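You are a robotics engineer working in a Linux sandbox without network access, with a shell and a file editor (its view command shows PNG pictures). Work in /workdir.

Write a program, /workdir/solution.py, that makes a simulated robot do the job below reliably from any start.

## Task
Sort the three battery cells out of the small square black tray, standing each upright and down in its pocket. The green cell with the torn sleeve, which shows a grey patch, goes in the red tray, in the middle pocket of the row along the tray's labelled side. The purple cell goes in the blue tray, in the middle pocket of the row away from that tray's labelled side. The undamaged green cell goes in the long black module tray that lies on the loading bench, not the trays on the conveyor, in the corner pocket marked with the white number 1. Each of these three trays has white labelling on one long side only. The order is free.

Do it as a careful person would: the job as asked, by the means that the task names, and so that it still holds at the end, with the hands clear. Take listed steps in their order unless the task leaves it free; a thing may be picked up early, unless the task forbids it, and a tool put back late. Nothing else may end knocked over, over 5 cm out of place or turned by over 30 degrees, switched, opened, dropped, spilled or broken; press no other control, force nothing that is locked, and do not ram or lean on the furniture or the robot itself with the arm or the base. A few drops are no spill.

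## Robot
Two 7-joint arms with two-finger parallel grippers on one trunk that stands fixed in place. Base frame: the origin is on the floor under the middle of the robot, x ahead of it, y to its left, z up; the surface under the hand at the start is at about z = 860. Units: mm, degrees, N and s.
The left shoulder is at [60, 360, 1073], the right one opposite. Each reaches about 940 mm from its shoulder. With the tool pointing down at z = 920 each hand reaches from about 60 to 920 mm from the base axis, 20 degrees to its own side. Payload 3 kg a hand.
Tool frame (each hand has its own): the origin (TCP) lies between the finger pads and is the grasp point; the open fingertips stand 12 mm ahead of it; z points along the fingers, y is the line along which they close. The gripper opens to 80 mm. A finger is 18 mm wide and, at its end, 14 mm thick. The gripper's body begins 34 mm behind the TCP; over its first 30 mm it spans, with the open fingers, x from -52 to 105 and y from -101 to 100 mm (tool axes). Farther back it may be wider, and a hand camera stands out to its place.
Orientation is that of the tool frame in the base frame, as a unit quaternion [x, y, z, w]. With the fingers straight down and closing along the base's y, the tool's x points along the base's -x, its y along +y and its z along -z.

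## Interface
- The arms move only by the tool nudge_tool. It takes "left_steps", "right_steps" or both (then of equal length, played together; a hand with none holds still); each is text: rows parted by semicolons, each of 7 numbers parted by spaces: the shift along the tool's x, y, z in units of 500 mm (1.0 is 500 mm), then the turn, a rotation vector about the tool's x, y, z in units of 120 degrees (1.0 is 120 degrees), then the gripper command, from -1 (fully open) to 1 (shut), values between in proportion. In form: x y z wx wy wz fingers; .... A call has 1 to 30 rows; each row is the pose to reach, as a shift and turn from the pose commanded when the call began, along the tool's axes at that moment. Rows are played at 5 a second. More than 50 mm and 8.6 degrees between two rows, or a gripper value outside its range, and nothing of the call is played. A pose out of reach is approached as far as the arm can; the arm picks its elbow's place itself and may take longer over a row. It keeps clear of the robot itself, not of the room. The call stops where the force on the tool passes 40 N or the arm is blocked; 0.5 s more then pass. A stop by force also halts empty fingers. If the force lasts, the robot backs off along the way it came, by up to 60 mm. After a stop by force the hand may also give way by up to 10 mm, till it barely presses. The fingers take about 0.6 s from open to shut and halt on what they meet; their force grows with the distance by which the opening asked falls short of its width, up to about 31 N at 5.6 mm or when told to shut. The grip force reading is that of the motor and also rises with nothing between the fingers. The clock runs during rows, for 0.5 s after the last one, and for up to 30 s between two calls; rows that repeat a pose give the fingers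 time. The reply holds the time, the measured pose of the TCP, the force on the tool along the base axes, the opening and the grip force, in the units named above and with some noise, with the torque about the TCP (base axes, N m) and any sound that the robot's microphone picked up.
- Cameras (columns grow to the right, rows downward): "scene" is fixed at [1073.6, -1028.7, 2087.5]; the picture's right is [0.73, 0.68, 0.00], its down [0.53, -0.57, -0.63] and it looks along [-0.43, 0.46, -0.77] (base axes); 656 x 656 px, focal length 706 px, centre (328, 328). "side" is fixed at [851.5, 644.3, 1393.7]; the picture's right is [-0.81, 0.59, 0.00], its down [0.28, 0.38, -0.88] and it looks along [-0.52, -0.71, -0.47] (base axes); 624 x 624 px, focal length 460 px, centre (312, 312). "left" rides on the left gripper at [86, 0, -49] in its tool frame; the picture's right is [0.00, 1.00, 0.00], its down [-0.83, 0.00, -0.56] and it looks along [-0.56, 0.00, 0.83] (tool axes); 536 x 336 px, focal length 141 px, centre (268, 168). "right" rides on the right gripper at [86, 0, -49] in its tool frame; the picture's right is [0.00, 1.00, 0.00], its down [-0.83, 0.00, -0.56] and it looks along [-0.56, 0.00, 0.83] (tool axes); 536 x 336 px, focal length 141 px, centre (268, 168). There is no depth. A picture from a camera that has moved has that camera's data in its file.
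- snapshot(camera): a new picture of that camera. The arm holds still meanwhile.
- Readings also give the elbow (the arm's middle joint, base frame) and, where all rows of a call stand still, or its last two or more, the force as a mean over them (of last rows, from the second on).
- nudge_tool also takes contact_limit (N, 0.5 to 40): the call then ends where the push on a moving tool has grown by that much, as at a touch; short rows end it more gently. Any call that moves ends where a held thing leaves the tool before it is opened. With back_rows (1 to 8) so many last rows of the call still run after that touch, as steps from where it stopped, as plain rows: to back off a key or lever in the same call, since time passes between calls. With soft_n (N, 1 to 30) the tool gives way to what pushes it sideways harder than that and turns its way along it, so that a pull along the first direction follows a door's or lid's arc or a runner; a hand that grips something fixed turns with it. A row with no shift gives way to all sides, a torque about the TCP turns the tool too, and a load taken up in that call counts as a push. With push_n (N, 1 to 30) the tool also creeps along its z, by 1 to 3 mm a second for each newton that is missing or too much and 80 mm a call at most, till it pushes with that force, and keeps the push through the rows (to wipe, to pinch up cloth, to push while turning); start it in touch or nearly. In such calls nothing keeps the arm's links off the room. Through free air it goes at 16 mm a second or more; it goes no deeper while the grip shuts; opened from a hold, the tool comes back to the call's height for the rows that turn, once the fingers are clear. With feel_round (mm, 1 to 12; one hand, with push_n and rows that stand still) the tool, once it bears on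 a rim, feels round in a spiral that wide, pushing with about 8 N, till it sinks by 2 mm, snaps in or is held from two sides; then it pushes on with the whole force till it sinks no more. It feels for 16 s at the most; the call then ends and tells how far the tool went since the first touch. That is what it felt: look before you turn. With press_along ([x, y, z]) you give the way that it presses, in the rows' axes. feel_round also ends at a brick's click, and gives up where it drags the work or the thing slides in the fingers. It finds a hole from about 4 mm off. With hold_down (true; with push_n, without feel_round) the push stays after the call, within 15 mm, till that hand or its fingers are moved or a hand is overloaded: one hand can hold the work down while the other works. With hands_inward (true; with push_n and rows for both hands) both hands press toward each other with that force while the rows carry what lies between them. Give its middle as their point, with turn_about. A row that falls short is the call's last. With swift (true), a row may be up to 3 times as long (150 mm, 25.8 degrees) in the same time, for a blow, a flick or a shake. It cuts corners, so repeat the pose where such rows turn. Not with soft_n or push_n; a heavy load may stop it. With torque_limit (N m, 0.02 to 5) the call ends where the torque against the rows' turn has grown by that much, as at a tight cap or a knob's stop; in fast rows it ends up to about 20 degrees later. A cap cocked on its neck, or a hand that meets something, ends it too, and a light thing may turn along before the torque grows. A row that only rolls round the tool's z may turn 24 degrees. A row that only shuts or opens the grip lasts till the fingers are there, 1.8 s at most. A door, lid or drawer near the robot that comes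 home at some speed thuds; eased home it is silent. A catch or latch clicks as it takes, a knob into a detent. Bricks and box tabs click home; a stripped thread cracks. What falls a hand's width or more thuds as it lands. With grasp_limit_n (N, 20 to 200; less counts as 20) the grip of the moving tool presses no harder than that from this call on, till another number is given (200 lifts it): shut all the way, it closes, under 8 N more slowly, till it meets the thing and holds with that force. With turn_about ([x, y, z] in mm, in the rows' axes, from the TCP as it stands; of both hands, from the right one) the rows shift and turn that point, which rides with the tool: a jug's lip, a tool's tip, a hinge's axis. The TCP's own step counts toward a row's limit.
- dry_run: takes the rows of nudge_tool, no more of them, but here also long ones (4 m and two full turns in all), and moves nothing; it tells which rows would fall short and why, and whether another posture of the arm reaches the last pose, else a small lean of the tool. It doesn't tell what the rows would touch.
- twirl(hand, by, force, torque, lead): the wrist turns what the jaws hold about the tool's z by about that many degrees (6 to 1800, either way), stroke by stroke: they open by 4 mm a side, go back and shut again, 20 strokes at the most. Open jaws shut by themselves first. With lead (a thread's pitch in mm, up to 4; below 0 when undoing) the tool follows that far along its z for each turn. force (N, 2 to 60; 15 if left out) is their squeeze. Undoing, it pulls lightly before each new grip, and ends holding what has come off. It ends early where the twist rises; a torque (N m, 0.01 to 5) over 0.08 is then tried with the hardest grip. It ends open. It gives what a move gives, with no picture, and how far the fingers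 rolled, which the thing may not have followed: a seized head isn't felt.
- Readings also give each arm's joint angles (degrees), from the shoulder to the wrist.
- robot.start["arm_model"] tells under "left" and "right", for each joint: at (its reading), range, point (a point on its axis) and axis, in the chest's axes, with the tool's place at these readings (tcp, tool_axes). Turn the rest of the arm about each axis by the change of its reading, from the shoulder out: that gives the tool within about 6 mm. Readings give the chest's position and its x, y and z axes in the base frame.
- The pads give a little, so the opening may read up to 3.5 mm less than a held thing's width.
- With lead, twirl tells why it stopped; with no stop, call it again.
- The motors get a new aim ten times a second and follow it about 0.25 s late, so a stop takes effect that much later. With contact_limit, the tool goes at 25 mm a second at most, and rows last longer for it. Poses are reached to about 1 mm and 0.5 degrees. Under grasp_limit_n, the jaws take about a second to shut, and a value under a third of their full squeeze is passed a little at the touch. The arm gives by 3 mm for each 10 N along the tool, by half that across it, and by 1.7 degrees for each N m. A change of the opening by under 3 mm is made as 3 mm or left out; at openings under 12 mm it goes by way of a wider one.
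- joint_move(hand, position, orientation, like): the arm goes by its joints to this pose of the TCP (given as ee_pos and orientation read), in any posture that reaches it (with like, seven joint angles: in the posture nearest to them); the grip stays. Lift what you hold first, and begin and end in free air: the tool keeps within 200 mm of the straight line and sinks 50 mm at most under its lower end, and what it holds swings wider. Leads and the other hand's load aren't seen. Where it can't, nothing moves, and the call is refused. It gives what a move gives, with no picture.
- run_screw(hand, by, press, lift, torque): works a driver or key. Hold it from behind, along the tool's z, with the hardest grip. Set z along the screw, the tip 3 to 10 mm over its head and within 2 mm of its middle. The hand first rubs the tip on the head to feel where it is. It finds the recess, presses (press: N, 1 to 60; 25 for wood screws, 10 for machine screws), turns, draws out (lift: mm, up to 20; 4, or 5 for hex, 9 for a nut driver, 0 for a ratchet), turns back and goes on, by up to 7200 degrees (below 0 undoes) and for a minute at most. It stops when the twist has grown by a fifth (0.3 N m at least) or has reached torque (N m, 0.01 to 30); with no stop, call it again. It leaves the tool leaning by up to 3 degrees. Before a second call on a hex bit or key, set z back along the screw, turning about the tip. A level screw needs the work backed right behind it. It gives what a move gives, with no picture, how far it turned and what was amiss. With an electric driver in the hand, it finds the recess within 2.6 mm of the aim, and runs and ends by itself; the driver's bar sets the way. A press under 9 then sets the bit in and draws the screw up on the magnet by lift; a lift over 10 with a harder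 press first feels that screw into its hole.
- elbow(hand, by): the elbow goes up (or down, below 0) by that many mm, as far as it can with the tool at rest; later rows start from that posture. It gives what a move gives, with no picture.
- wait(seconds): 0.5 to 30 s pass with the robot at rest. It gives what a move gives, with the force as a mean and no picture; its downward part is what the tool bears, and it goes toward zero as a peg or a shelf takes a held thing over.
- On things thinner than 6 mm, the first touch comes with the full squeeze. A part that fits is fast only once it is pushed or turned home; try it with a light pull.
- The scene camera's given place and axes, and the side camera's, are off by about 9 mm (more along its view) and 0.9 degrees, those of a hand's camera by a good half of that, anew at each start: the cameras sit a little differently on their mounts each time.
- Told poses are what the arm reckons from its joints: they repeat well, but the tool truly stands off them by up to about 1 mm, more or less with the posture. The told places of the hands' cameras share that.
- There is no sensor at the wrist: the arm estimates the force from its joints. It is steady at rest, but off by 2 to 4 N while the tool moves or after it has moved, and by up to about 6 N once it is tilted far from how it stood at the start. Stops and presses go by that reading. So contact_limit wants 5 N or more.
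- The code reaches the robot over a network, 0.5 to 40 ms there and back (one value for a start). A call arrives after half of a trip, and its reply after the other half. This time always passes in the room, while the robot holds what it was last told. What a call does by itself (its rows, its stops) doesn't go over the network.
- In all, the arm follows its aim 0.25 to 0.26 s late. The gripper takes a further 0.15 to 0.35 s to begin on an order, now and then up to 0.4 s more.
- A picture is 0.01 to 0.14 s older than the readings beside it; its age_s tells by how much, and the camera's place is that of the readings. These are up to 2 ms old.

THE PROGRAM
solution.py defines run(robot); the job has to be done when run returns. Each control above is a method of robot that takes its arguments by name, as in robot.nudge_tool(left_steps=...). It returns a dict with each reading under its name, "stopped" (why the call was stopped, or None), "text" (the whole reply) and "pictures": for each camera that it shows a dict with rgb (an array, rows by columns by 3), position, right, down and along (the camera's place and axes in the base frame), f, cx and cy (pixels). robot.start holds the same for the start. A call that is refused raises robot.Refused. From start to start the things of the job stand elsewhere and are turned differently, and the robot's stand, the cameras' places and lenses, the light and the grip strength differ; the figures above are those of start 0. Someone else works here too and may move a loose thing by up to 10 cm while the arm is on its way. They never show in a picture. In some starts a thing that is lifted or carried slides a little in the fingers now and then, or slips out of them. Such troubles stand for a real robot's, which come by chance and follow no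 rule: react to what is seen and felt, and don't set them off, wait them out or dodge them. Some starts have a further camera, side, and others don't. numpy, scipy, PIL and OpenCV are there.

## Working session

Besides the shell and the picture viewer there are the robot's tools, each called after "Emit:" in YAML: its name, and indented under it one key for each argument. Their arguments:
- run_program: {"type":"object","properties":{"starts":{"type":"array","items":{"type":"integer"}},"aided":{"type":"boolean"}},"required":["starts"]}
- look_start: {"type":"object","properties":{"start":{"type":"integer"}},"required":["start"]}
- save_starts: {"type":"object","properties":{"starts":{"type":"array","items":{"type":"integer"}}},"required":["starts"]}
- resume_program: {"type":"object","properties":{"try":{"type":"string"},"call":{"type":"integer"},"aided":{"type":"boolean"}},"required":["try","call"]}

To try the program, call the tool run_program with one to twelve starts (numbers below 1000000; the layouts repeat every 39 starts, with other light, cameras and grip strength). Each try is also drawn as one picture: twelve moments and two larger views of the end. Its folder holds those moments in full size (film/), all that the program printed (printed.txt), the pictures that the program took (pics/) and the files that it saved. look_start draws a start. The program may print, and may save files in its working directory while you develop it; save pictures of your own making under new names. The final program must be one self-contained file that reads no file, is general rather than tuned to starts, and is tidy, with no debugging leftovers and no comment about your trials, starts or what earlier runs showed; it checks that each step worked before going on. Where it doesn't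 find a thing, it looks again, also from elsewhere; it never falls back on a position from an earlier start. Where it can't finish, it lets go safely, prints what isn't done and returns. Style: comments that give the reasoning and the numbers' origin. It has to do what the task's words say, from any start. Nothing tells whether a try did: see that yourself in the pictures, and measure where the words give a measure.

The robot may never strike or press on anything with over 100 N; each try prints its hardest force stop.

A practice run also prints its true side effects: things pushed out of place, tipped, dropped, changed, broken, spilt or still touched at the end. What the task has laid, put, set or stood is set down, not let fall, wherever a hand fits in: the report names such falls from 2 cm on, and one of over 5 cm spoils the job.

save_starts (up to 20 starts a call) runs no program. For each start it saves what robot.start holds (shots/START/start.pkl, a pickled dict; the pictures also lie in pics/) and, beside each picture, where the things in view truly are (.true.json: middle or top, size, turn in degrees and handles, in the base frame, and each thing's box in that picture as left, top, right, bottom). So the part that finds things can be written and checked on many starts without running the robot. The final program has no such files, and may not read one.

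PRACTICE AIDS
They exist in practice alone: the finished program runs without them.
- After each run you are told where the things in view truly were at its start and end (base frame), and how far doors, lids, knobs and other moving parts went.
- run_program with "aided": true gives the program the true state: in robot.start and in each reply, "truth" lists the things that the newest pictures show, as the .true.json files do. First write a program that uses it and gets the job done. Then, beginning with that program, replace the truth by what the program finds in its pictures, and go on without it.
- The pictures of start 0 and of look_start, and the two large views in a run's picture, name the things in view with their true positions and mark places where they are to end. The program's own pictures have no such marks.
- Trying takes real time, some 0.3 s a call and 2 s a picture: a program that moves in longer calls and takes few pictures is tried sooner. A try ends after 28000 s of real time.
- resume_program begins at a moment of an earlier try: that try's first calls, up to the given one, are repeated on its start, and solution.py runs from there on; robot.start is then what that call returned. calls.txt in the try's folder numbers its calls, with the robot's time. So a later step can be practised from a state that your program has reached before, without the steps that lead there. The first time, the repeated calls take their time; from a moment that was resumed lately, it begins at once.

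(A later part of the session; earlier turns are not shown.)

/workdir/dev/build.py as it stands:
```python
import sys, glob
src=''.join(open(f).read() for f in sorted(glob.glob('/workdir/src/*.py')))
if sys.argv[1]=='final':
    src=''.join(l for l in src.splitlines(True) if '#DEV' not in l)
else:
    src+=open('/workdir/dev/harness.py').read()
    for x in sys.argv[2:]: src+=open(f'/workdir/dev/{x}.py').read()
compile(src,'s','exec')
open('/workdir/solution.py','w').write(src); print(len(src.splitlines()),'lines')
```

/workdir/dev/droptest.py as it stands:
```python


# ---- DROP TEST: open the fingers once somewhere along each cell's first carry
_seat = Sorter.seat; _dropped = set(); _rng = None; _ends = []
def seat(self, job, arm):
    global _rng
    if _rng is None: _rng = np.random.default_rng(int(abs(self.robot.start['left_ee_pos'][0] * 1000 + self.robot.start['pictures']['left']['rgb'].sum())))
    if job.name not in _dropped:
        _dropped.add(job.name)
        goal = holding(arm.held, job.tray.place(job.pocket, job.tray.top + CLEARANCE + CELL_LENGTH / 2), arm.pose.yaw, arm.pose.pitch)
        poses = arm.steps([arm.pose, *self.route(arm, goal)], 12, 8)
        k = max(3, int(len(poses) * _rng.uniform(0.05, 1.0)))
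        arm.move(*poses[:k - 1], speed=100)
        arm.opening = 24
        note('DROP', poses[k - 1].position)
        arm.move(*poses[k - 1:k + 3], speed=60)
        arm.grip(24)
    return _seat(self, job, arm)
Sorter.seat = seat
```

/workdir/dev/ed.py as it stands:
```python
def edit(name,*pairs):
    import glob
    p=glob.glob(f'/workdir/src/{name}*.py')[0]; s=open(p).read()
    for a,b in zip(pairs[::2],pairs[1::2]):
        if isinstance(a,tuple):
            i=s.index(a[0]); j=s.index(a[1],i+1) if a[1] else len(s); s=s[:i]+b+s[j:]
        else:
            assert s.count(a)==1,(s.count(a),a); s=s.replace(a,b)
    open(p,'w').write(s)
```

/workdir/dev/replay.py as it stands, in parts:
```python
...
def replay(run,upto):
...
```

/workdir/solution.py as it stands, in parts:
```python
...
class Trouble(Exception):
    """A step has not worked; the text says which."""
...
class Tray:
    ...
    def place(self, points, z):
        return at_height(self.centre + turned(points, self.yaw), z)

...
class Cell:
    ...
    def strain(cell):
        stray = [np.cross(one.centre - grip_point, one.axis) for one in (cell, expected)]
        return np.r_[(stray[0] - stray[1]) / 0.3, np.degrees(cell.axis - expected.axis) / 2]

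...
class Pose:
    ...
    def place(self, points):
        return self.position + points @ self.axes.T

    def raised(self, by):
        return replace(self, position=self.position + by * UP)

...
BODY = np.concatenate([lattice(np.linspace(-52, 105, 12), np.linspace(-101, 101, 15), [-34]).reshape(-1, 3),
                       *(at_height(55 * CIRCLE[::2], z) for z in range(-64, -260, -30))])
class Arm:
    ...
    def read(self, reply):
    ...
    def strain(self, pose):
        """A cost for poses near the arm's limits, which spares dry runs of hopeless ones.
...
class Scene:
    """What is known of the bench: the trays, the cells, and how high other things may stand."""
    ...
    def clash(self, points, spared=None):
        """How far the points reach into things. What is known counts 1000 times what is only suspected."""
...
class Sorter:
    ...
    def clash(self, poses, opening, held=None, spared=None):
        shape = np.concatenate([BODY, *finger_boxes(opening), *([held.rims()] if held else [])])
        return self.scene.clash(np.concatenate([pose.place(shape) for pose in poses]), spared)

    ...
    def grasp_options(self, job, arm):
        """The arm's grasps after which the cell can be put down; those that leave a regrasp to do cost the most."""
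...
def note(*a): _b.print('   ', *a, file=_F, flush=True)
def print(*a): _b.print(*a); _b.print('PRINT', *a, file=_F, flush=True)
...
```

Emit:
run_program:
  starts: [78,80,83,85,87,90,95,98,101,106,113,116]
  aided: true

```text
start 78: the program ran to its end; ended at 703 s after 593 calls; force stops 0; side effects: none; picture: runs/024_start78/film.png
truly, at the start (base frame, mm): torn battery cell middle [383.0, -23.0, 898.0], turned -179.0 degrees; reject tray middle front pocket top [350.0, 239.0, 864.0], turned -59.0 degrees; purple battery cell middle [528.0, -23.0, 898.0], turned 178.0 degrees; sample tray middle back pocket top [552.0, 256.0, 864.0], turned -138.0 degrees; green battery cell middle [373.0, -147.0, 898.0], turned 180.0 degrees; module tray front left corner pocket top [628.0, -875.0, 866.0], turned 21.0 degrees; tester contact lid middle [817.0, 355.0, 1004.0], turned to 100.0 degrees (shut 0.0, open 100.0); sample tray middle [539.0, 244.0, 873.0], turned -138.0 degrees; kitchen scale tare button middle [759.0, -395.0, 879.0], slid to -0.0 (shut 0.0, open 2.0); tester power switch middle [724.0, 451.0, 912.0], turned to 0.0 degrees (shut 0.0, open 90.0); cell tester plug middle [967.0, 200.0, 955.0], turned -90.0 degrees; cell tester cord middle [919.0, 242.0, 875.0]; spare tray middle [450.0, -85.0, 870.0], turned 180.0 degrees; reject tray middle [341.0, 254.0, 873.0], turned -59.0 degrees; module tray middle [480.0, -681.0, 870.0], turned 21.0 degrees; kitchen scale middle [845.0, -340.0, 869.0], turned -90.0 degrees
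truly, at the end (base frame, mm): torn battery cell middle [350.0, 240.0, 896.0], turned -180.0 degrees; reject tray middle front pocket top [350.0, 239.0, 864.0], turned -59.0 degrees; purple battery cell middle [553.0, 256.0, 896.0], turned 178.0 degrees; sample tray middle back pocket top [552.0, 256.0, 864.0], turned -138.0 degrees; green battery cell middle [628.0, -875.0, 898.0], turned 105.0 degrees; module tray front left corner pocket top [628.0, -875.0, 866.0], turned 21.0 degrees; module tray middle [480.0, -681.0, 870.0], turned 21.0 degrees
truly, parts that move: tester contact lid turns from 0 (shut) to 100 (open) degrees: 100 at the start, 100 to 100 on the way, 100 at the end; kitchen scale tare button slides from 0 (shut) to 2 (open) mm: -0 at the start, -0 to -0 on the way, -0 at the end; tester power switch turns from 0 (shut) to 90 (open) degrees: 0 at the start, 0 to 0 on the way, 0 at the end; scan button slides from 0 (shut) to 4 (open) mm: -0 at the start, -0 to -0 on the way, -0 at the end; charger start button slides from 0 (shut) to 4 (open) mm: -0 at the start, -0 to -0 on the way, -0 at the end; charger mode switch turns from -60 (shut) to 60 (open) degrees: 0 at the start, 0 to 0 on the way, 0 at the end; charger lid turns from 0 (shut) to 100 (open) degrees: 100 at the start, 100 to 100 on the way, 100 at the end; charger left contact pin slides from 0 (shut) to 4 (open) mm: -0 at the start, -0 to -0 on the way, -0 at the end
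undamaged green cell: the cell has slid in the fingers; looking again
undamaged green cell: the cell has left the fingers; looking again
undamaged green cell: the hand has met something on its way to the cell; looking again
undamaged green cell: the hand has met something on its way to the cell; looking again
undamaged green cell: the hand has met something on its way to the cell; looking again
undamaged green cell: the hand has met something on its way to the cell; looking again
undamaged green cell: the hand has met something on its way to the cell; looking again
The torn green cell stands in the red tray.
The purple cell stands in the blue tray.
The undamaged green cell stands in the module tray.

start 80: the program ran to its end; ended at 265 s after 236 calls; force stops 0; side effects: none; picture: runs/024_start80/film.png
truly, at the start (base frame, mm): torn battery cell middle [417.0, 162.0, 898.0], turned -179.0 degrees; reject tray middle front pocket top [452.0, 306.0, 864.0], turned -121.0 degrees; purple battery cell middle [561.0, 161.0, 898.0], turned 178.0 degrees; sample tray middle back pocket top [747.0, 231.0, 864.0], turned -147.0 degrees; green battery cell middle [406.0, 38.0, 898.0], turned 180.0 degrees; module tray front left corner pocket top [455.0, -183.0, 866.0], turned 174.0 degrees; reject tray middle [461.0, 322.0, 873.0], turned -121.0 degrees; kitchen scale tare button middle [759.0, -245.0, 879.0], slid to -0.0 (shut 0.0, open 2.0); kitchen scale middle [845.0, -190.0, 869.0], turned -90.0 degrees; spare tray middle [483.0, 100.0, 870.0], turned 180.0 degrees; tester contact lid middle [817.0, 505.0, 1004.0], turned to 100.0 degrees (shut 0.0, open 100.0); sample tray middle [732.0, 221.0, 873.0], turned -147.0 degrees;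 scan button middle [865.0, -410.0, 890.0], slid to -0.0 (shut 0.0, open 4.0); tester power switch middle [724.0, 601.0, 912.0], turned to 0.0 degrees (shut 0.0, open 90.0); module tray middle [496.0, -423.0, 870.0], turned 174.0 degrees
truly, at the end (base frame, mm): torn battery cell middle [453.0, 306.0, 896.0], turned -180.0 degrees; reject tray middle front pocket top [452.0, 306.0, 864.0], turned -121.0 degrees; purple battery cell middle [746.0, 231.0, 896.0], turned 179.0 degrees; sample tray middle back pocket top [747.0, 231.0, 864.0], turned -146.0 degrees; green battery cell middle [456.0, -183.0, 898.0], turned -180.0 degrees; module tray front left corner pocket top [455.0, -183.0, 866.0], turned 174.0 degrees; module tray middle [496.0, -423.0, 870.0], turned 174.0 degrees; charger start button middle [705.0, -716.0, 904.0], slid to -0.0 (shut 0.0, open 4.0); tester power switch middle [724.0, 601.0, 912.0], turned to 0.0 degrees (shut 0.0, open 90.0); reject tray middle [461.0, 322.0, 873.0], turned -121.0 degrees
truly, parts that move: kitchen scale tare button slides from 0 (shut) to 2 (open) mm: -0 at the start, -0 to -0 on the way, -0 at the end; tester contact lid turns from 0 (shut) to 100 (open) degrees: 100 at the start, 100 to 100 on the way, 100 at the end; scan button slides from 0 (shut) to 4 (open) mm: -0 at the start, -0 to -0 on the way, -0 at the end; tester power switch turns from 0 (shut) to 90 (open) degrees: 0 at the start, 0 to 0 on the way, 0 at the end; charger start button slides from 0 (shut) to 4 (open) mm: -0 at the start, -0 to -0 on the way, -0 at the end
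The torn green cell stands in the red tray.
The purple cell stands in the blue tray.
The undamaged green cell stands in the module tray.

start 83: the program ran to its end; ended at 300 s after 272 calls; force stops 0; side effects: none; picture: runs/024_start83/film.png
truly, at the start (base frame, mm): torn battery cell middle [385.0, -38.0, 898.0], turned -179.0 degrees; reject tray middle front pocket top [406.0, 266.0, 864.0], turned 62.0 degrees; purple battery cell middle [529.0, -39.0, 898.0], turned 178.0 degrees; sample tray middle back pocket top [544.0, 95.0, 864.0], turned -14.0 degrees; green battery cell middle [374.0, -162.0, 898.0], turned 180.0 degrees; module tray front left corner pocket top [489.0, -942.0, 866.0], turned -23.0 degrees; spare tray middle [452.0, -100.0, 870.0], turned 180.0 degrees; reject tray middle [397.0, 250.0, 873.0], turned 62.0 degrees; sample tray middle [561.0, 91.0, 873.0], turned -14.0 degrees
truly, at the end (base frame, mm): torn battery cell middle [406.0, 267.0, 896.0], turned -180.0 degrees; reject tray middle front pocket top [405.0, 267.0, 864.0], turned 62.0 degrees; purple battery cell middle [543.0, 95.0, 896.0], turned 178.0 degrees; sample tray middle back pocket top [544.0, 95.0, 864.0], turned -14.0 degrees; green battery cell middle [489.0, -941.0, 898.0], turned -180.0 degrees; module tray front left corner pocket top [489.0, -942.0, 866.0], turned -23.0 degrees; module tray middle [517.0, -699.0, 870.0], turned -23.0 degrees
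truly, parts that move: tester power switch turns from 0 (shut) to 90 (open) degrees: 0 at the start, 0 to 0 on the way, 0 at the end; tester contact lid turns from 0 (shut) to 100 (open) degrees: 100 at the start, 100 to 100 on the way, 100 at the end; kitchen scale tare button slides from 0 (shut) to 2 (open) mm: -0 at the start, -0 to -0 on the way, -0 at the end; scan button slides from 0 (shut) to 4 (open) mm: -0 at the start, -0 to -0 on the way, -0 at the end; charger start button slides from 0 (shut) to 4 (open) mm: -0 at the start, -0 to -0 on the way, -0 at the end; charger mode switch turns from -60 (shut) to 60 (open) degrees: 0 at the start, 0 to 0 on the way, 0 at the end; charger lid turns from 0 (shut) to 100 (open) degrees: 100 at the start, 100 to 100 on the way, 100 at the end
The torn green cell stands in the red tray.
The purple cell stands in the blue tray.
The undamaged green cell stands in the module tray.

start 85: the program ran to its end; ended at 322 s after 296 calls; force stops 0; side effects: none; picture: runs/024_start85/film.png
truly, at the start (base frame, mm): torn battery cell middle [434.0, 300.0, 898.0], turned -179.0 degrees; reject tray middle front pocket top [390.0, 599.0, 864.0], turned 51.0 degrees; purple battery cell middle [578.0, 299.0, 898.0], turned 178.0 degrees; sample tray middle back pocket top [669.0, 438.0, 864.0], turned -136.0 degrees; green battery cell middle [423.0, 176.0, 898.0], turned 180.0 degrees; module tray front left corner pocket top [570.0, -576.0, 866.0], turned 4.0 degrees; reject tray middle [378.0, 585.0, 873.0], turned 51.0 degrees; spare tray middle [500.0, 238.0, 870.0], turned 180.0 degrees; sample tray middle [656.0, 426.0, 873.0], turned -136.0 degrees
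truly, at the end (base frame, mm): torn battery cell middle [390.0, 599.0, 896.0], turned -179.0 degrees; reject tray middle front pocket top [390.0, 599.0, 864.0], turned 51.0 degrees; purple battery cell middle [669.0, 439.0, 896.0], turned -167.0 degrees; sample tray middle back pocket top [669.0, 438.0, 864.0], turned -136.0 degrees; green battery cell middle [570.0, -573.0, 898.0], turned 180.0 degrees; module tray front left corner pocket top [571.0, -573.0, 866.0], turned 4.0 degrees; reject tray middle [378.0, 585.0, 873.0], turned 51.0 degrees; module tray middle [486.0, -345.0, 870.0], turned 4.0 degrees
truly, parts that move: tester power switch turns from 0 (shut) to 90 (open) degrees: 0 at the start, 0 to 0 on the way, 0 at the end; tester contact lid turns from 0 (shut) to 100 (open) degrees: 100 at the start, 100 to 100 on the way, 100 at the end; kitchen scale tare button slides from 0 (shut) to 2 (open) mm: -0 at the start, -0 to -0 on the way, -0 at the end; scan button slides from 0 (shut) to 4 (open) mm: -0 at the start, -0 to -0 on the way, -0 at the end; charger start button slides from 0 (shut) to 4 (open) mm: -0 at the start, -0 to -0 on the way, -0 at the end; charger mode switch turns from -60 (shut) to 60 (open) degrees: 0 at the start, 0 to 0 on the way, 0 at the end; charger lid turns from 0 (shut) to 100 (open) degrees: 100 at the start, 100 to 100 on the way, 100 at the end
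The torn green cell stands in the red tray.
The purple cell stands in the blue tray.
The undamaged green cell stands in the module tray.

start 87: the program ran to its end; ended at 361 s after 332 calls; force stops 0; side effects: none; picture: runs/024_start87/film.png
truly, at the start (base frame, mm): torn battery cell middle [411.0, -38.0, 898.0], turned -179.0 degrees; reject tray middle front pocket top [399.0, 207.0, 864.0], turned 109.0 degrees; purple battery cell middle [555.0, -39.0, 898.0], turned 178.0 degrees; sample tray middle back pocket top [629.0, 291.0, 864.0], turned 143.0 degrees; green battery cell middle [400.0, -162.0, 898.0], turned 180.0 degrees; module tray front left corner pocket top [485.0, -733.0, 866.0], turned -14.0 degrees; module tray middle [478.0, -489.0, 870.0], turned -14.0 degrees; reject tray middle [405.0, 190.0, 873.0], turned 109.0 degrees; spare tray middle [478.0, -100.0, 870.0], turned 180.0 degrees; kitchen scale tare button middle [859.0, -445.0, 879.0], slid to -0.0 (shut 0.0, open 2.0); sample tray middle [614.0, 302.0, 873.0], turned 143.0 degrees; kitchen scale middle [945.0, -390.0, 869.0], turned -90.0 degrees
truly, at the end (base frame, mm): torn battery cell middle [399.0, 207.0, 896.0], turned -179.0 degrees; reject tray middle front pocket top [399.0, 207.0, 864.0], turned 109.0 degrees; purple battery cell middle [628.0, 290.0, 896.0], turned 178.0 degrees; sample tray middle back pocket top [628.0, 291.0, 864.0], turned 143.0 degrees; green battery cell middle [486.0, -733.0, 898.0], turned -177.0 degrees; module tray front left corner pocket top [485.0, -733.0, 866.0], turned -14.0 degrees; module tray middle [478.0, -489.0, 870.0], turned -14.0 degrees
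truly, parts that move: kitchen scale tare button slides from 0 (shut) to 2 (open) mm: -0 at the start, -0 to -0 on the way, -0 at the end; tester power switch turns from 0 (shut) to 90 (open) degrees: 0 at the start, 0 to 0 on the way, 0 at the end; tester contact pin slides from 0 (shut) to 4 (open) mm: -0 at the start, -0 to -0 on the way, -0 at the end; tester contact lid turns from 0 (shut) to 100 (open) degrees: 100 at the start, 100 to 100 on the way, 100 at the end; scan button slides from 0 (shut) to 4 (open) mm: -0 at the start, -0 to -0 on the way, -0 at the end; charger mode switch turns from -60 (shut) to 60 (open) degrees: 0 at the start, 0 to 0 on the way, 0 at the end; charger start button slides from 0 (shut) to 4 (open) mm: -0 at the start, -0 to -0 on the way, -0 at the end; charger lid turns from 0 (shut) to 100 (open) degrees: 100 at the start, 100 to 100 on the way, 100 at the end
undamaged green cell: the cell has slid in the fingers; looking again
The torn green cell stands in the red tray.
The purple cell stands in the blue tray.
The undamaged green cell stands in the module tray.

start 90: the program ran to its end; ended at 277 s after 251 calls; force stops 0; side effects: none; picture: runs/024_start90/film.png
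truly, at the start (base frame, mm): torn battery cell middle [384.0, 78.0, 898.0], turned -179.0 degrees; reject tray middle front pocket top [359.0, 211.0, 864.0], turned 10.0 degrees; purple battery cell middle [528.0, 77.0, 898.0], turned 178.0 degrees; sample tray middle back pocket top [604.0, 419.0, 864.0], turned 100.0 degrees; green battery cell middle [373.0, -46.0, 898.0], turned 180.0 degrees; module tray front left corner pocket top [323.0, -193.0, 866.0], turned -156.0 degrees; tester contact lid middle [817.0, 355.0, 1004.0], turned to 100.0 degrees (shut 0.0, open 100.0); tester power switch middle [724.0, 451.0, 912.0], turned to 0.0 degrees (shut 0.0, open 90.0); sample tray middle [601.0, 437.0, 873.0], turned 100.0 degrees; reject tray middle [341.0, 208.0, 873.0], turned 10.0 degrees; spare tray middle [450.0, 16.0, 870.0], turned 180.0 degrees; cell tester plug middle [967.0, 200.0, 955.0], turned -90.0 degrees; cell tester cord middle [919.0, 241.0, 875.0]
truly, at the end (base frame, mm): torn battery cell middle [359.0, 211.0, 896.0], turned -179.0 degrees; reject tray middle front pocket top [359.0, 211.0, 864.0], turned 10.0 degrees; purple battery cell middle [604.0, 419.0, 896.0], turned 178.0 degrees; sample tray middle back pocket top [604.0, 419.0, 864.0], turned 100.0 degrees; green battery cell middle [323.0, -193.0, 898.0], turned 180.0 degrees; module tray front left corner pocket top [323.0, -193.0, 866.0], turned -156.0 degrees; module tray middle [481.0, -379.0, 870.0], turned -156.0 degrees; sample tray middle [601.0, 437.0, 873.0], turned 100.0 degrees
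truly, parts that move: tester contact lid turns from 0 (shut) to 100 (open) degrees: 100 at the start, 100 to 100 on the way, 100 at the end; tester power switch turns from 0 (shut) to 90 (open) degrees: 0 at the start, 0 to 0 on the way, 0 at the end; tester contact pin slides from 0 (shut) to 4 (open) mm: -0 at the start, -0 to -0 on the way, -0 at the end; scan button slides from 0 (shut) to 4 (open) mm: -0 at the start, -0 to -0 on the way, -0 at the end; kitchen scale tare button slides from 0 (shut) to 2 (open) mm: -0 at the start, -0 to -0 on the way, -0 at the end; charger start button slides from 0 (shut) to 4 (open) mm: -0 at the start, -0 to -0 on the way, -0 at the end; charger mode switch turns from -60 (shut) to 60 (open) degrees: 0 at the start, 0 to 0 on the way, 0 at the end
The torn green cell stands in the red tray.
The purple cell stands in the blue tray.
The undamaged green cell stands in the module tray.

start 95: the program ran to its end; ended at 274 s after 243 calls; force stops 0; side effects: none; picture: runs/024_start95/film.png
truly, at the start (base frame, mm): torn battery cell middle [519.0, 62.0, 898.0], turned -179.0 degrees; reject tray middle front pocket top [493.0, 352.0, 864.0], turned 48.0 degrees; purple battery cell middle [663.0, 61.0, 898.0], turned 178.0 degrees; sample tray middle back pocket top [806.0, 65.0, 864.0], turned -89.0 degrees; green battery cell middle [508.0, -62.0, 898.0], turned 180.0 degrees; module tray front left corner pocket top [673.0, -387.0, 866.0], turned 139.0 degrees; reject tray middle [481.0, 339.0, 873.0], turned 48.0 degrees; spare tray middle [585.0, 0.0, 870.0], turned 180.0 degrees
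truly, at the end (base frame, mm): torn battery cell middle [495.0, 352.0, 896.0], turned -180.0 degrees; reject tray middle front pocket top [494.0, 352.0, 864.0], turned 48.0 degrees; purple battery cell middle [806.0, 65.0, 896.0], turned 178.0 degrees; sample tray middle back pocket top [805.0, 65.0, 864.0], turned -89.0 degrees; green battery cell middle [673.0, -387.0, 898.0], turned 180.0 degrees; module tray front left corner pocket top [673.0, -387.0, 866.0], turned 139.0 degrees; module tray middle [569.0, -608.0, 870.0], turned 139.0 degrees; reject tray middle [481.0, 338.0, 873.0], turned 48.0 degrees
truly, parts that move: tester power switch turns from 0 (shut) to 90 (open) degrees: 0 at the start, 0 to 0 on the way, 0 at the end; tester contact lid turns from 0 (shut) to 100 (open) degrees: 100 at the start, 100 to 100 on the way, 100 at the end; kitchen scale tare button slides from 0 (shut) to 2 (open) mm: -0 at the start, -0 to -0 on the way, -0 at the end; charger start button slides from 0 (shut) to 4 (open) mm: -0 at the start, -0 to -0 on the way, -0 at the end; charger mode switch turns from -60 (shut) to 60 (open) degrees: 0 at the start, 0 to 0 on the way, 0 at the end; charger lid turns from 0 (shut) to 100 (open) degrees: 100 at the start, 100 to 100 on the way, 100 at the end; scan button slides from 0 (shut) to 4 (open) mm: -0 at the start, -0 to -0 on the way, -0 at the end
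The torn green cell stands in the red tray.
The purple cell stands in the blue tray.
The undamaged green cell stands in the module tray.

start 98: the program ran to its end; ended at 397 s after 320 calls; force stops 0; side effects: none; picture: runs/024_start98/film.png
truly, at the start (base frame, mm): torn battery cell middle [433.0, 69.0, 898.0], turned -179.0 degrees; reject tray middle front pocket top [420.0, 269.0, 864.0], turned -63.0 degrees; purple battery cell middle [578.0, 69.0, 898.0], turned 178.0 degrees; sample tray middle back pocket top [535.0, 464.0, 864.0], turned 19.0 degrees; green battery cell middle [423.0, -55.0, 898.0], turned 180.0 degrees; module tray front left corner pocket top [373.0, -160.0, 866.0], turned 174.0 degrees; spare tray middle [500.0, 7.0, 870.0], turned 180.0 degrees; reject tray middle [412.0, 285.0, 873.0], turned -63.0 degrees; sample tray middle [552.0, 470.0, 873.0], turned 19.0 degrees; tester contact lid middle [867.0, 455.0, 1004.0], turned to 100.0 degrees (shut 0.0, open 100.0); tester power switch middle [774.0, 551.0, 912.0], turned to 0.0 degrees (shut 0.0, open 90.0)
truly, at the end (base frame, mm): torn battery cell middle [421.0, 268.0, 896.0], turned -179.0 degrees; reject tray middle front pocket top [421.0, 269.0, 864.0], turned -63.0 degrees; purple battery cell middle [536.0, 455.0, 896.0], turned 175.0 degrees; sample tray middle back pocket top [536.0, 455.0, 864.0], turned 19.0 degrees; green battery cell middle [373.0, -161.0, 898.0], turned 180.0 degrees; module tray front left corner pocket top [373.0, -160.0, 866.0], turned 174.0 degrees; module tray middle [414.0, -401.0, 870.0], turned 174.0 degrees; sample tray middle [553.0, 461.0, 873.0], turned 19.0 degrees
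truly, parts that move: tester contact lid turns from 0 (shut) to 100 (open) degrees: 100 at the start, 100 to 100 on the way, 100 at the end; tester power switch turns from 0 (shut) to 90 (open) degrees: 0 at the start, 0 to 0 on the way, 0 at the end; kitchen scale tare button slides from 0 (shut) to 2 (open) mm: -0 at the start, -0 to -0 on the way, -0 at the end
purple cell: the cell does not go into its pocket; looking again
The torn green cell stands in the red tray.
The purple cell stands in the blue tray.
The undamaged green cell stands in the module tray.

start 101: the program ran to its end; ended at 300 s after 284 calls; force stops 0; side effects: none; picture: runs/024_start101/film.png
truly, at the start (base frame, mm): torn battery cell middle [428.0, 62.0, 898.0], turned -179.0 degrees; reject tray middle front pocket top [546.0, 379.0, 864.0], turned 10.0 degrees; purple battery cell middle [573.0, 62.0, 898.0], turned 178.0 degrees; sample tray middle back pocket top [726.0, 94.0, 864.0], turned -3.0 degrees; green battery cell middle [418.0, -62.0, 898.0], turned 180.0 degrees; module tray front left corner pocket top [595.0, -639.0, 866.0], turned 3.0 degrees; reject tray middle [528.0, 376.0, 873.0], turned 10.0 degrees; kitchen scale tare button middle [759.0, -345.0, 879.0], slid to -0.0 (shut 0.0, open 2.0); tester contact lid middle [817.0, 405.0, 1004.0], turned to 100.0 degrees (shut 0.0, open 100.0); module tray middle [517.0, -408.0, 870.0], turned 3.0 degrees; kitchen scale middle [845.0, -290.0, 869.0], turned -90.0 degrees; sample tray middle [744.0, 93.0, 873.0], turned -3.0 degrees; spare tray middle [495.0, 0.0, 870.0], turned 180.0 degrees; tester power switch middle [724.0, 501.0, 912.0], turned to 0.0 degrees (shut 0.0, open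 90.0); scan button middle [877.0, -510.0, 890.0], slid to -0.0 (shut 0.0, open 4.0); cell tester plug middle [967.0, 250.0, 955.0], turned -90.0 degrees
truly, at the end (base frame, mm): torn battery cell middle [546.0, 378.0, 896.0], turned -179.0 degrees; reject tray middle front pocket top [546.0, 379.0, 864.0], turned 10.0 degrees; purple battery cell middle [727.0, 93.0, 896.0], turned 178.0 degrees; sample tray middle back pocket top [726.0, 94.0, 864.0], turned -3.0 degrees; green battery cell middle [595.0, -640.0, 898.0], turned 180.0 degrees; module tray front left corner pocket top [595.0, -639.0, 866.0], turned 3.0 degrees; module tray middle [517.0, -408.0, 870.0], turned 3.0 degrees; reject tray middle [528.0, 376.0, 873.0], turned 10.0 degrees; tester power switch middle [724.0, 501.0, 912.0], turned to 0.0 degrees (shut 0.0, open 90.0)
truly, parts that move: kitchen scale tare button slides from 0 (shut) to 2 (open) mm: -0 at the start, -0 to -0 on the way, -0 at the end; tester contact lid turns from 0 (shut) to 100 (open) degrees: 100 at the start, 100 to 100 on the way, 100 at the end; tester power switch turns from 0 (shut) to 90 (open) degrees: 0 at the start, 0 to 0 on the way, 0 at the end; scan button slides from 0 (shut) to 4 (open) mm: -0 at the start, -0 to -0 on the way, -0 at the end; charger start button slides from 0 (shut) to 4 (open) mm: -0 at the start, -0 to -0 on the way, -0 at the end; charger mode switch turns from -60 (shut) to 60 (open) degrees: 0 at the start, 0 to 0 on the way, 0 at the end; charger lid turns from 0 (shut) to 100 (open) degrees: 100 at the start, 100 to 100 on the way, 100 at the end
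The torn green cell stands in the red tray.
The purple cell stands in the blue tray.
The undamaged green cell stands in the module tray.

start 106: the program ran to its end; ended at 300 s after 281 calls; force stops 0; side effects: none; picture: runs/024_start106/film.png
truly, at the start (base frame, mm): torn battery cell middle [369.0, -38.0, 898.0], turned -179.0 degrees; reject tray middle front pocket top [373.0, 326.0, 864.0], turned -121.0 degrees; purple battery cell middle [514.0, -38.0, 898.0], turned 178.0 degrees; sample tray middle back pocket top [671.0, 21.0, 864.0], turned 30.0 degrees; green battery cell middle [359.0, -162.0, 898.0], turned 180.0 degrees; module tray front left corner pocket top [583.0, -824.0, 866.0], turned 15.0 degrees; tester contact lid middle [767.0, 305.0, 1004.0], turned to 100.0 degrees (shut 0.0, open 100.0); module tray middle [457.0, -615.0, 870.0], turned 15.0 degrees; kitchen scale tare button middle [709.0, -445.0, 879.0], slid to -0.0 (shut 0.0, open 2.0); sample tray middle [687.0, 30.0, 873.0], turned 30.0 degrees; tester power switch middle [674.0, 401.0, 912.0], turned to 0.0 degrees (shut 0.0, open 90.0); spare tray middle [436.0, -100.0, 870.0], turned 180.0 degrees; kitchen scale middle [795.0, -390.0, 869.0], turned -90.0 degrees; cell tester plug middle [917.0, 150.0, 955.0], turned -90.0 degrees; reject tray middle [382.0, 341.0, 873.0], turned -121.0 degrees
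truly, at the end (base frame, mm): torn battery cell middle [373.0, 325.0, 896.0], turned -179.0 degrees; reject tray middle front pocket top [373.0, 325.0, 864.0], turned -121.0 degrees; purple battery cell middle [672.0, 21.0, 896.0], turned 178.0 degrees; sample tray middle back pocket top [671.0, 21.0, 864.0], turned 30.0 degrees; green battery cell middle [583.0, -824.0, 898.0], turned 105.0 degrees; module tray front left corner pocket top [583.0, -824.0, 866.0], turned 15.0 degrees; module tray middle [457.0, -615.0, 870.0], turned 15.0 degrees; reject tray middle [382.0, 341.0, 873.0], turned -121.0 degrees; tester power switch middle [674.0, 401.0, 912.0], turned to 0.0 degrees (shut 0.0, open 90.0)
truly, parts that move: tester contact lid turns from 0 (shut) to 100 (open) degrees: 100 at the start, 100 to 100 on the way, 100 at the end; kitchen scale tare button slides from 0 (shut) to 2 (open) mm: -0 at the start, -0 to -0 on the way, -0 at the end; tester power switch turns from 0 (shut) to 90 (open) degrees: 0 at the start, 0 to 0 on the way, 0 at the end; scan button slides from 0 (shut) to 4 (open) mm: -0 at the start, -0 to -0 on the way, -0 at the end; charger start button slides from 0 (shut) to 4 (open) mm: -0 at the start, -0 to -0 on the way, -0 at the end; charger mode switch turns from -60 (shut) to 60 (open) degrees: 0 at the start, 0 to 0 on the way, 0 at the end; charger lid turns from 0 (shut) to 100 (open) degrees: 100 at the start, 100 to 100 on the way, 100 at the end
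The torn green cell stands in the red tray.
The purple cell stands in the blue tray.
The undamaged green cell stands in the module tray.

start 113: the program ran to its end; ended at 583 s after 495 calls; force stops 0; side effects: none; picture: runs/024_start113/film.png
truly, at the start (base frame, mm): torn battery cell middle [433.0, 275.0, 898.0], turned -179.0 degrees; reject tray middle front pocket top [647.0, 460.0, 864.0], turned -13.0 degrees; purple battery cell middle [578.0, 275.0, 898.0], turned 178.0 degrees; sample tray middle back pocket top [470.0, 636.0, 864.0], turned 98.0 degrees; green battery cell middle [423.0, 151.0, 898.0], turned 180.0 degrees; module tray front left corner pocket top [564.0, -638.0, 866.0], turned -18.0 degrees; spare tray middle [500.0, 213.0, 870.0], turned 180.0 degrees; reject tray middle [629.0, 464.0, 873.0], turned -13.0 degrees; sample tray middle [467.0, 654.0, 873.0], turned 98.0 degrees; kitchen scale tare button middle [809.0, -95.0, 879.0], slid to -0.0 (shut 0.0, open 2.0)
truly, at the end (base frame, mm): torn battery cell middle [647.0, 460.0, 896.0], turned -180.0 degrees; reject tray middle front pocket top [646.0, 460.0, 864.0], turned -13.0 degrees; purple battery cell middle [471.0, 636.0, 896.0], turned 178.0 degrees; sample tray middle back pocket top [470.0, 636.0, 864.0], turned 98.0 degrees; green battery cell middle [565.0, -637.0, 898.0], turned -174.0 degrees; module tray front left corner pocket top [564.0, -638.0, 866.0], turned -18.0 degrees; sample tray middle [467.0, 654.0, 873.0], turned 98.0 degrees; reject tray middle [629.0, 464.0, 873.0], turned -13.0 degrees; module tray middle [572.0, -394.0, 870.0], turned -18.0 degrees
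truly, parts that move: kitchen scale tare button slides from 0 (shut) to 2 (open) mm: -0 at the start, -0 to -0 on the way, -0 at the end; charger start button slides from 0 (shut) to 4 (open) mm: -0 at the start, -0 to -0 on the way, -0 at the end; tester contact lid turns from 0 (shut) to 100 (open) degrees: 100 at the start, 100 to 100 on the way, 100 at the end; tester power switch turns from 0 (shut) to 90 (open) degrees: 0 at the start, 0 to 0 on the way, 0 at the end; charger mode switch turns from -60 (shut) to 60 (open) degrees: 0 at the start, 0 to 0 on the way, 0 at the end; charger lid turns from 0 (shut) to 100 (open) degrees: 100 at the start, 100 to 100 on the way, 100 at the end; scan button slides from 0 (shut) to 4 (open) mm: -0 at the start, -0 to -0 on the way, -0 at the end
undamaged green cell: the right arm has fallen short; looking again
undamaged green cell: the cell has left the fingers; looking again
undamaged green cell: the cell has left the fingers; looking again
The torn green cell stands in the red tray.
The purple cell stands in the blue tray.
The undamaged green cell stands in the module tray.

start 116: the program ran to its end; ended at 281 s after 243 calls; force stops 0; side effects: none; picture: runs/024_start116/film.png
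truly, at the start (base frame, mm): torn battery cell middle [346.0, 162.0, 898.0], turned -179.0 degrees; reject tray middle front pocket top [336.0, 528.0, 864.0], turned 23.0 degrees; purple battery cell middle [490.0, 161.0, 898.0], turned 178.0 degrees; sample tray middle back pocket top [569.0, 531.0, 864.0], turned 177.0 degrees; green battery cell middle [335.0, 38.0, 898.0], turned 180.0 degrees; module tray front left corner pocket top [351.0, -220.0, 866.0], turned -170.0 degrees; reject tray middle [319.0, 521.0, 873.0], turned 23.0 degrees; spare tray middle [412.0, 100.0, 870.0], turned 180.0 degrees; sample tray middle [551.0, 532.0, 873.0], turned 177.0 degrees; kitchen scale middle [845.0, -190.0, 869.0], turned -90.0 degrees
truly, at the end (base frame, mm): torn battery cell middle [336.0, 528.0, 896.0], turned -179.0 degrees; reject tray middle front pocket top [336.0, 528.0, 864.0], turned 23.0 degrees; purple battery cell middle [569.0, 531.0, 896.0], turned -166.0 degrees; sample tray middle back pocket top [569.0, 531.0, 864.0], turned 177.0 degrees; green battery cell middle [350.0, -221.0, 898.0], turned 180.0 degrees; module tray front left corner pocket top [351.0, -220.0, 866.0], turned -170.0 degrees; reject tray middle [319.0, 521.0, 873.0], turned 23.0 degrees; sample tray middle [551.0, 532.0, 873.0], turned 177.0 degrees; module tray middle [457.0, -440.0, 870.0], turned -170.0 degrees; tester power switch middle [724.0, 601.0, 912.0], turned to 0.0 degrees (shut 0.0, open 90.0)
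truly, parts that move: tester power switch turns from 0 (shut) to 90 (open) degrees: 0 at the start, 0 to 0 on the way, 0 at the end; tester contact lid turns from 0 (shut) to 100 (open) degrees: 100 at the start, 100 to 100 on the way, 100 at the end; kitchen scale tare button slides from 0 (shut) to 2 (open) mm: -0 at the start, -0 to -0 on the way, -0 at the end; charger start button slides from 0 (shut) to 4 (open) mm: -0 at the start, -0 to -0 on the way, -0 at the end; charger lid turns from 0 (shut) to 100 (open) degrees: 100 at the start, 100 to 100 on the way, 100 at the end; scan button slides from 0 (shut) to 4 (open) mm: -0 at the start, -0 to -0 on the way, -0 at the end; charger mode switch turns from -60 (shut) to 60 (open) degrees: 0 at the start, 0 to 0 on the way, 0 at the end
The torn green cell stands in the red tray.
The purple cell stands in the blue tray.
The undamaged green cell stands in the module tray.
```

```bash
cd /workdir; grep -m1 -B11 "has met something" runs/024_start78/dbg.txt | cut -c1-200; grep "TRUE green\|cell fit\|grasp the\|TRUE module tray \[" runs/024_start78/dbg.txt | awk '/cell fit/{f=1} f' | head -22 | cut -c1-110; echo; grep -m1 -B22 "fallen short" runs/024_start113/dbg.txt | grep -v "TRUE\|SNAP" | cut -c1-150
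```

```text
    ring [0.47 0.48 0.48 0.47 0.47 0.43 0.62 0.76 0.77] 0.5885284
    option grasp the cell 794.9 right [ 762.04 -629.37  876.15] 8 -20
291 R 18 t 337.6 [762.2, -628.9, 910.6] F [0.1, -2.8, 1.7] w 79.6 0.0  
293 SNAP 69 right
    confirm 1.7592025323603455
294 R 2 t 340.0 [762.0, -629.2, 910.0] F [0.4, -2.8, 1.5] w 43.6 0.1  
295 R 6 t 341.2 [762.4, -628.9, 906.4] F [0.4, -2.0, 1.7] w 43.6 0.4 ['contact_limit'] stopped in row 3 (right hand): the force on the tool changed by as much as was asked; the commanded pose now lies
296 R 2 t 342.5 [762.2, -629.2, 906.5] F [0.0, -2.0, 1.8] w 57.6 0.0  
297 R 3 t 343.7 [761.9, -628.9, 950.7] F [0.2, -2.6, -0.2] w 57.6 0.1  
298 R 2 t 345.0 [761.8, -629.2, 951.6] F [0.9, -2.4, 0.6] w 79.6 0.0  
300 R 14 t 349.4 [390.8, -620.9, 1180.9] F [-0.3, -0.8, 1.3] w 79.6 0.1  
PRINT undamaged green cell: the hand has met something on its way to the cell; looking again
    cell fit [ 782.35 -633.8   870.49] [-0.97  0.23  0.01] 1.14 1.1
    option grasp the cell 794.9 right [ 762.04 -629.37  876.15] 8 -20
    cell fit [ 781.39 -632.24  872.28] [ 0.98 -0.19 -0.02] 1.2 2.6
    option grasp the cell 727.0 right [ 761.71 -628.86  876.15] 10 -20
    cell fit [ 789.03 -637.24  863.4 ] [-0.98  0.21  0.04] 1.15 -6.8
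    option grasp the cell 716.6 right [ 761.18 -630.79  876.15] 8 -20
    cell fit [ 778.63 -637.15  870.63] [-0.96  0.27  0.07] 0.23 -0.5
    option grasp the cell 664.3 right [ 758.04 -631.32  876.15] 5 -20
    cell fit [ 779.16 -637.19  869.56] [ 0.96 -0.27 -0.07] 0.25 -1.7
    option grasp the cell 624.3 right [ 758.   -631.23  876.15] 5 -20
    cell fit [ 778.99 -637.5   869.55] [ 0.96 -0.27 -0.06] 0.21 -1.3
    option grasp the cell 484.3 right [ 757.84 -631.51  876.15] 5 -20
    cell fit [ 780.5  -637.09  868.75] [-0.96  0.27  0.08] 0.28 -2.9
    option grasp the cell 504.4 right [ 758.64 -631.12  876.15] 6 -20
    cell fit [ 779.64 -637.38  870.19] [ 0.96 -0.26 -0.11] 0.26 -2.5
    option grasp the cell 411.1 right [ 758.41 -631.69  876.15] 6 -20
    TRUE green battery cell [779.0, -638.0, 884.0] 75.0 90
    TRUE green battery cell [667.0, -518.0, 915.0] 91.0 73
    TRUE green battery cell [574.0, -315.0, 910.0] 112.0 49
    TRUE green battery cell [556.0, -316.0, 907.0] 119.0 0
    TRUE green battery cell [557.0, -316.0, 893.0] 120.0 0
    TRUE green battery cell [556.0, -316.0, 892.0] 120.0 0

179 R 8 t 208.8 [586.9, -586.5, 1004.2] F [-1.1, -1.5, -0.3] w 79.9 0.1  
    option look 30.8 right [ 587.34 -587.33 1005.  ] -45 0
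183 R 13 t 213.9 [586.0, -587.9, 1005.3] F [0.2, -2.0, 0.5] w 79.9 0.2  
    fit_tray module tray 0.6 [88, 59] [ 1.06  3.49 -0.15]
    fit_tray module tray 0.59 [87, 59] [ 0.  0. -0.]
    label module tray 9 0
    option look 30.8 right [ 599.27 -656.17 1005.  ] -45 0
187 R 4 t 217.1 [599.3, -656.9, 1004.6] F [-1.4, -2.3, -0.8] w 79.9 0.1  
    option look 20.8 right [ 634.34 -675.42 1005.  ] 45 0
191 R 13 t 221.3 [634.4, -674.4, 1004.8] F [-1.9, -3.0, -1.3] w 79.9 0.1  
    fit_tray module tray 0.46 [30, 63] [-2.15  4.99  0.43]
    fit_tray module tray 0.44 [30, 63] [ 0.   -0.01 -0.  ]
    option look 20.8 right [ 469.36  216.36 1005.  ] 45 0
195 R 22 t 228.5 [477.0, 103.5, 1004.8] F [-0.7, -2.2, 1.3] w 79.9 0.2  
196 R 3 t 229.2 [477.0, 103.3, 1005.0] F [-1.1, -2.0, 1.5] w 79.9 0.0  
198 R 20 t 235.8 [390.4, -619.8, 1179.0] F [-0.9, -1.2, 0.5] w 79.9 0.1  
PRINT undamaged green cell: the right arm has fallen short; looking again
```

```bash
cd /workdir; grep -m1 -B95 "does not go into" runs/024_start98/dbg.txt | grep -v "SNAP\|held fit\|TRUE sample tray \[" | cut -c1-140 | head -48
```

```text
    hold [-0.41  0.   43.5 ] [-2.93 -0.26 59.24] 2.3
    lift
145 L 22 t 164.5 [553.1, 296.8, 968.1] F [0.7, 0.5, -1.7] w 17.5 24.1  
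    TRUE purple battery cell [559.0, 293.0, 934.0] 178.0 1
146 L 17 t 168.4 [535.1, 464.7, 967.4] F [0.6, 0.0, -2.0] w 17.5 23.4  
    TRUE purple battery cell [541.0, 461.0, 931.0] 178.0 1
147 L 1 t 169.2 [534.3, 464.0, 967.1] F [0.5, 0.1, -2.4] w 17.5 24.3 ['contact_limit'] 
    TRUE purple battery cell [540.0, 461.0, 930.0] 178.0 1
    hold [-2.93 -0.26 59.24] [-3.19 -0.24 63.66] 2.3
    fit_tray blue tray 0.2 [3] [0.01 0.59 0.14]
    fit_tray blue tray 0.17 [3] [-0.07 -0.03 -0.1 ]
150 L 3 t 171.8 [534.0, 464.6, 955.4] F [1.7, 1.3, -1.4] w 17.5 23.9 ['contact_limit'] stopped in row 3 (left hand): the force on the tool c
    TRUE purple battery cell [539.0, 462.0, 919.0] 178.0 1
    touch 27.66620151275208
151 L 12 t 188.9 [534.6, 463.2, 952.4] F [0.0, 1.8, 7.8] w 17.5 24.5 ['push_n', 'feel_round', 'press_along'] 
    TRUE purple battery cell [540.0, 461.0, 918.0] 179.0 2
    TRUE sample tray middle back pocket [534.0, 462.0, 864.0]
    hold [-3.19 -0.24 63.66] [-4.93  1.64 61.06] 3.9
154 L 2 t 191.0 [533.8, 462.2, 962.9] F [0.9, 1.0, -2.7] w 17.5 24.3  
    TRUE purple battery cell [539.0, 460.0, 929.0] 179.0 1
    TRUE sample tray middle back pocket [534.0, 461.0, 864.0]
    option set the cell in 4.2 left [533.75 464.17 925.27] -42 4
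156 L 1 t 191.7 [534.4, 464.4, 964.1] F [1.1, -0.2, -2.0] w 17.5 24.1  
    TRUE purple battery cell [539.0, 462.0, 930.0] 179.0 1
157 L 1 t 192.4 [533.2, 464.1, 961.8] F [0.7, 0.7, -1.1] w 17.5 24.2 ['contact_limit'] 
    TRUE purple battery cell [538.0, 462.0, 927.0] 179.0 2
    TRUE purple battery cell [538.0, 462.0, 928.0] 179.0 1
    hold [-4.93  1.64 61.06] [-5.07  0.94 61.42] 3.9
    fit_tray blue tray 0.18 [3] [-1.17 -3.73 -0.13]
    fit_tray blue tray 0.18 [3] [-0.01 -0.01 -0.02]
160 L 3 t 195.0 [533.0, 461.5, 953.1] F [1.4, 0.4, -0.6] w 17.5 24.1 ['contact_limit'] stopped in row 3 (left hand): the force on the tool c
    TRUE purple battery cell [538.0, 460.0, 919.0] 179.0 1
    touch 27.84143600049947
161 L 12 t 212.1 [532.7, 460.7, 951.1] F [1.0, 1.9, 7.2] w 17.5 24.1 ['push_n', 'feel_round', 'press_along'] 
    TRUE purple battery cell [538.0, 458.0, 918.0] 179.0 2
    TRUE sample tray middle back pocket [535.0, 458.0, 864.0]
    hold [-4.93  1.64 61.06] [-6.99  1.13 59.92] 5.8
164 L 2 t 214.1 [532.0, 459.8, 962.4] F [1.2, -0.1, -2.3] w 17.5 23.9  
    TRUE purple battery cell [537.0, 457.0, 929.0] 180.0 2
    option set the cell in 4.1 left [532.57 460.77 924.33] -41 6
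166 L 1 t 214.9 [532.9, 461.0, 962.3] F [1.1, 0.0, -1.4] w 17.5 24.2  
    TRUE purple battery cell [538.0, 459.0, 929.0] 180.0 1
167 L 1 t 215.6 [532.5, 460.7, 961.7] F [2.2, 0.3, -2.6] w 17.5 23.9 ['contact_limit'] 
    TRUE purple battery cell [537.0, 459.0, 928.0] 180.0 1
    hold [-6.99  1.13 59.92] [-7.16  1.27 60.31] 5.8
    fit_tray blue tray 0.09 [2] [ 1.13 -2.21  0.52]
    fit_tray blue tray 0.26 [3] [-0.21  0.04 -0.16]
170 L 3 t 217.9 [533.4, 458.9, 951.5] F [0.5, 0.1, 1.0] w 17.5 24.1 ['contact_limit'] 
```

```bash
cd /workdir/dev; cat > e46.py <<'E'
from ed import edit
edit('g_',"""        self.scene = Scene()
""","""        self.scene = Scene()
        self.blocked = []       # grasps on the way to which the hand has met something
""",
"""            cost += self.clash([pose.raised(1)], opening, spared=job) ""","""            cost += 100 * sum(np.abs(pose.place(BODY) - other.place(BODY)).max() < 30 for other in self.blocked)
            cost += self.clash([pose.raised(1)], opening, spared=job) """,
"""            raise Trouble("the hand has met""","""            self.blocked.append(pose)
            raise Trouble("the hand has met""")
E
python3 e46.py; cat > t33.py <<'E'
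from replay import *
s=replay('024_start78',300)
job=s.scene.jobs[2]; print(len(s.blocked))
o=sorted(s.grasp_options(job,s.arms[1]),key=lambda o:o[0])
for c,a,p,op in o[:4]+[x for x in o if x[3]==80][:2]: print('  ',round(c),p.position,round(p.yaw),p.pitch,op,round(a.strain(p)))
E
python3 t33.py | tail -7; cd ..; python3 dev/build.py final; grep -c "note(\|DEV" solution.py; python3 - <<'E'
import ast,re
src=open('/workdir/solution.py').read(); t=ast.parse(src)
names={n.name for n in ast.walk(t) if isinstance(n,(ast.FunctionDef,ast.ClassDef))}|{n.id for n in ast.walk(t) if isinstance(n,ast.Name) and isinstance(n.ctx,ast.Store)}|{n.attr for n in ast.walk(t) if isinstance(n,ast.Attribute) and isinstance(n.ctx,ast.Store)}
print([n for n in names if len(re.findall(r'\b'+n+r'\b',src))<2])
for f in ast.walk(t):
    if isinstance(f,ast.FunctionDef):
        st={n.id for n in ast.walk(f) if isinstance(n,ast.Name) and isinstance(n.ctx,ast.Store)}|{a.arg for a in f.args.args}; ld={n.id for n in ast.walk(f) if isinstance(n,ast.Name) and isinstance(n.ctx,ast.Load)}
        if st-ld-{'_'}: print(f.name,st-ld-{'_'})
E
```

```text
1
   895 [ 762.04 -629.37  876.15] 347 -20.0 44.0 1
   936 [ 756.68 -628.12  876.15] 347 -20.0 44.0 1
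   955 [ 762.04 -629.37  876.15] 347 -20.0 26.0 1
   959 [ 767.39 -630.63  876.15] 347 -20.0 44.0 1
   1945 [ 782.55 -638.28  876.15] 77 -20.0 80.0 10
   1956 [ 781.86 -641.2   876.15] 77 -20.0 80.0 10
1537 lines
0
[]
clear_space {'solid'}
choose {'cost'}
grasps {'self'}
release {'self'}
```

```bash
cd /workdir && wc -l solution.py && grep -n "DEV\|note(\|open(\|truth" solution.py | head; python3 -c "import ast;ast.parse(open('solution.py').read());print('ok')"
```

```text
1537 solution.py
ok
```

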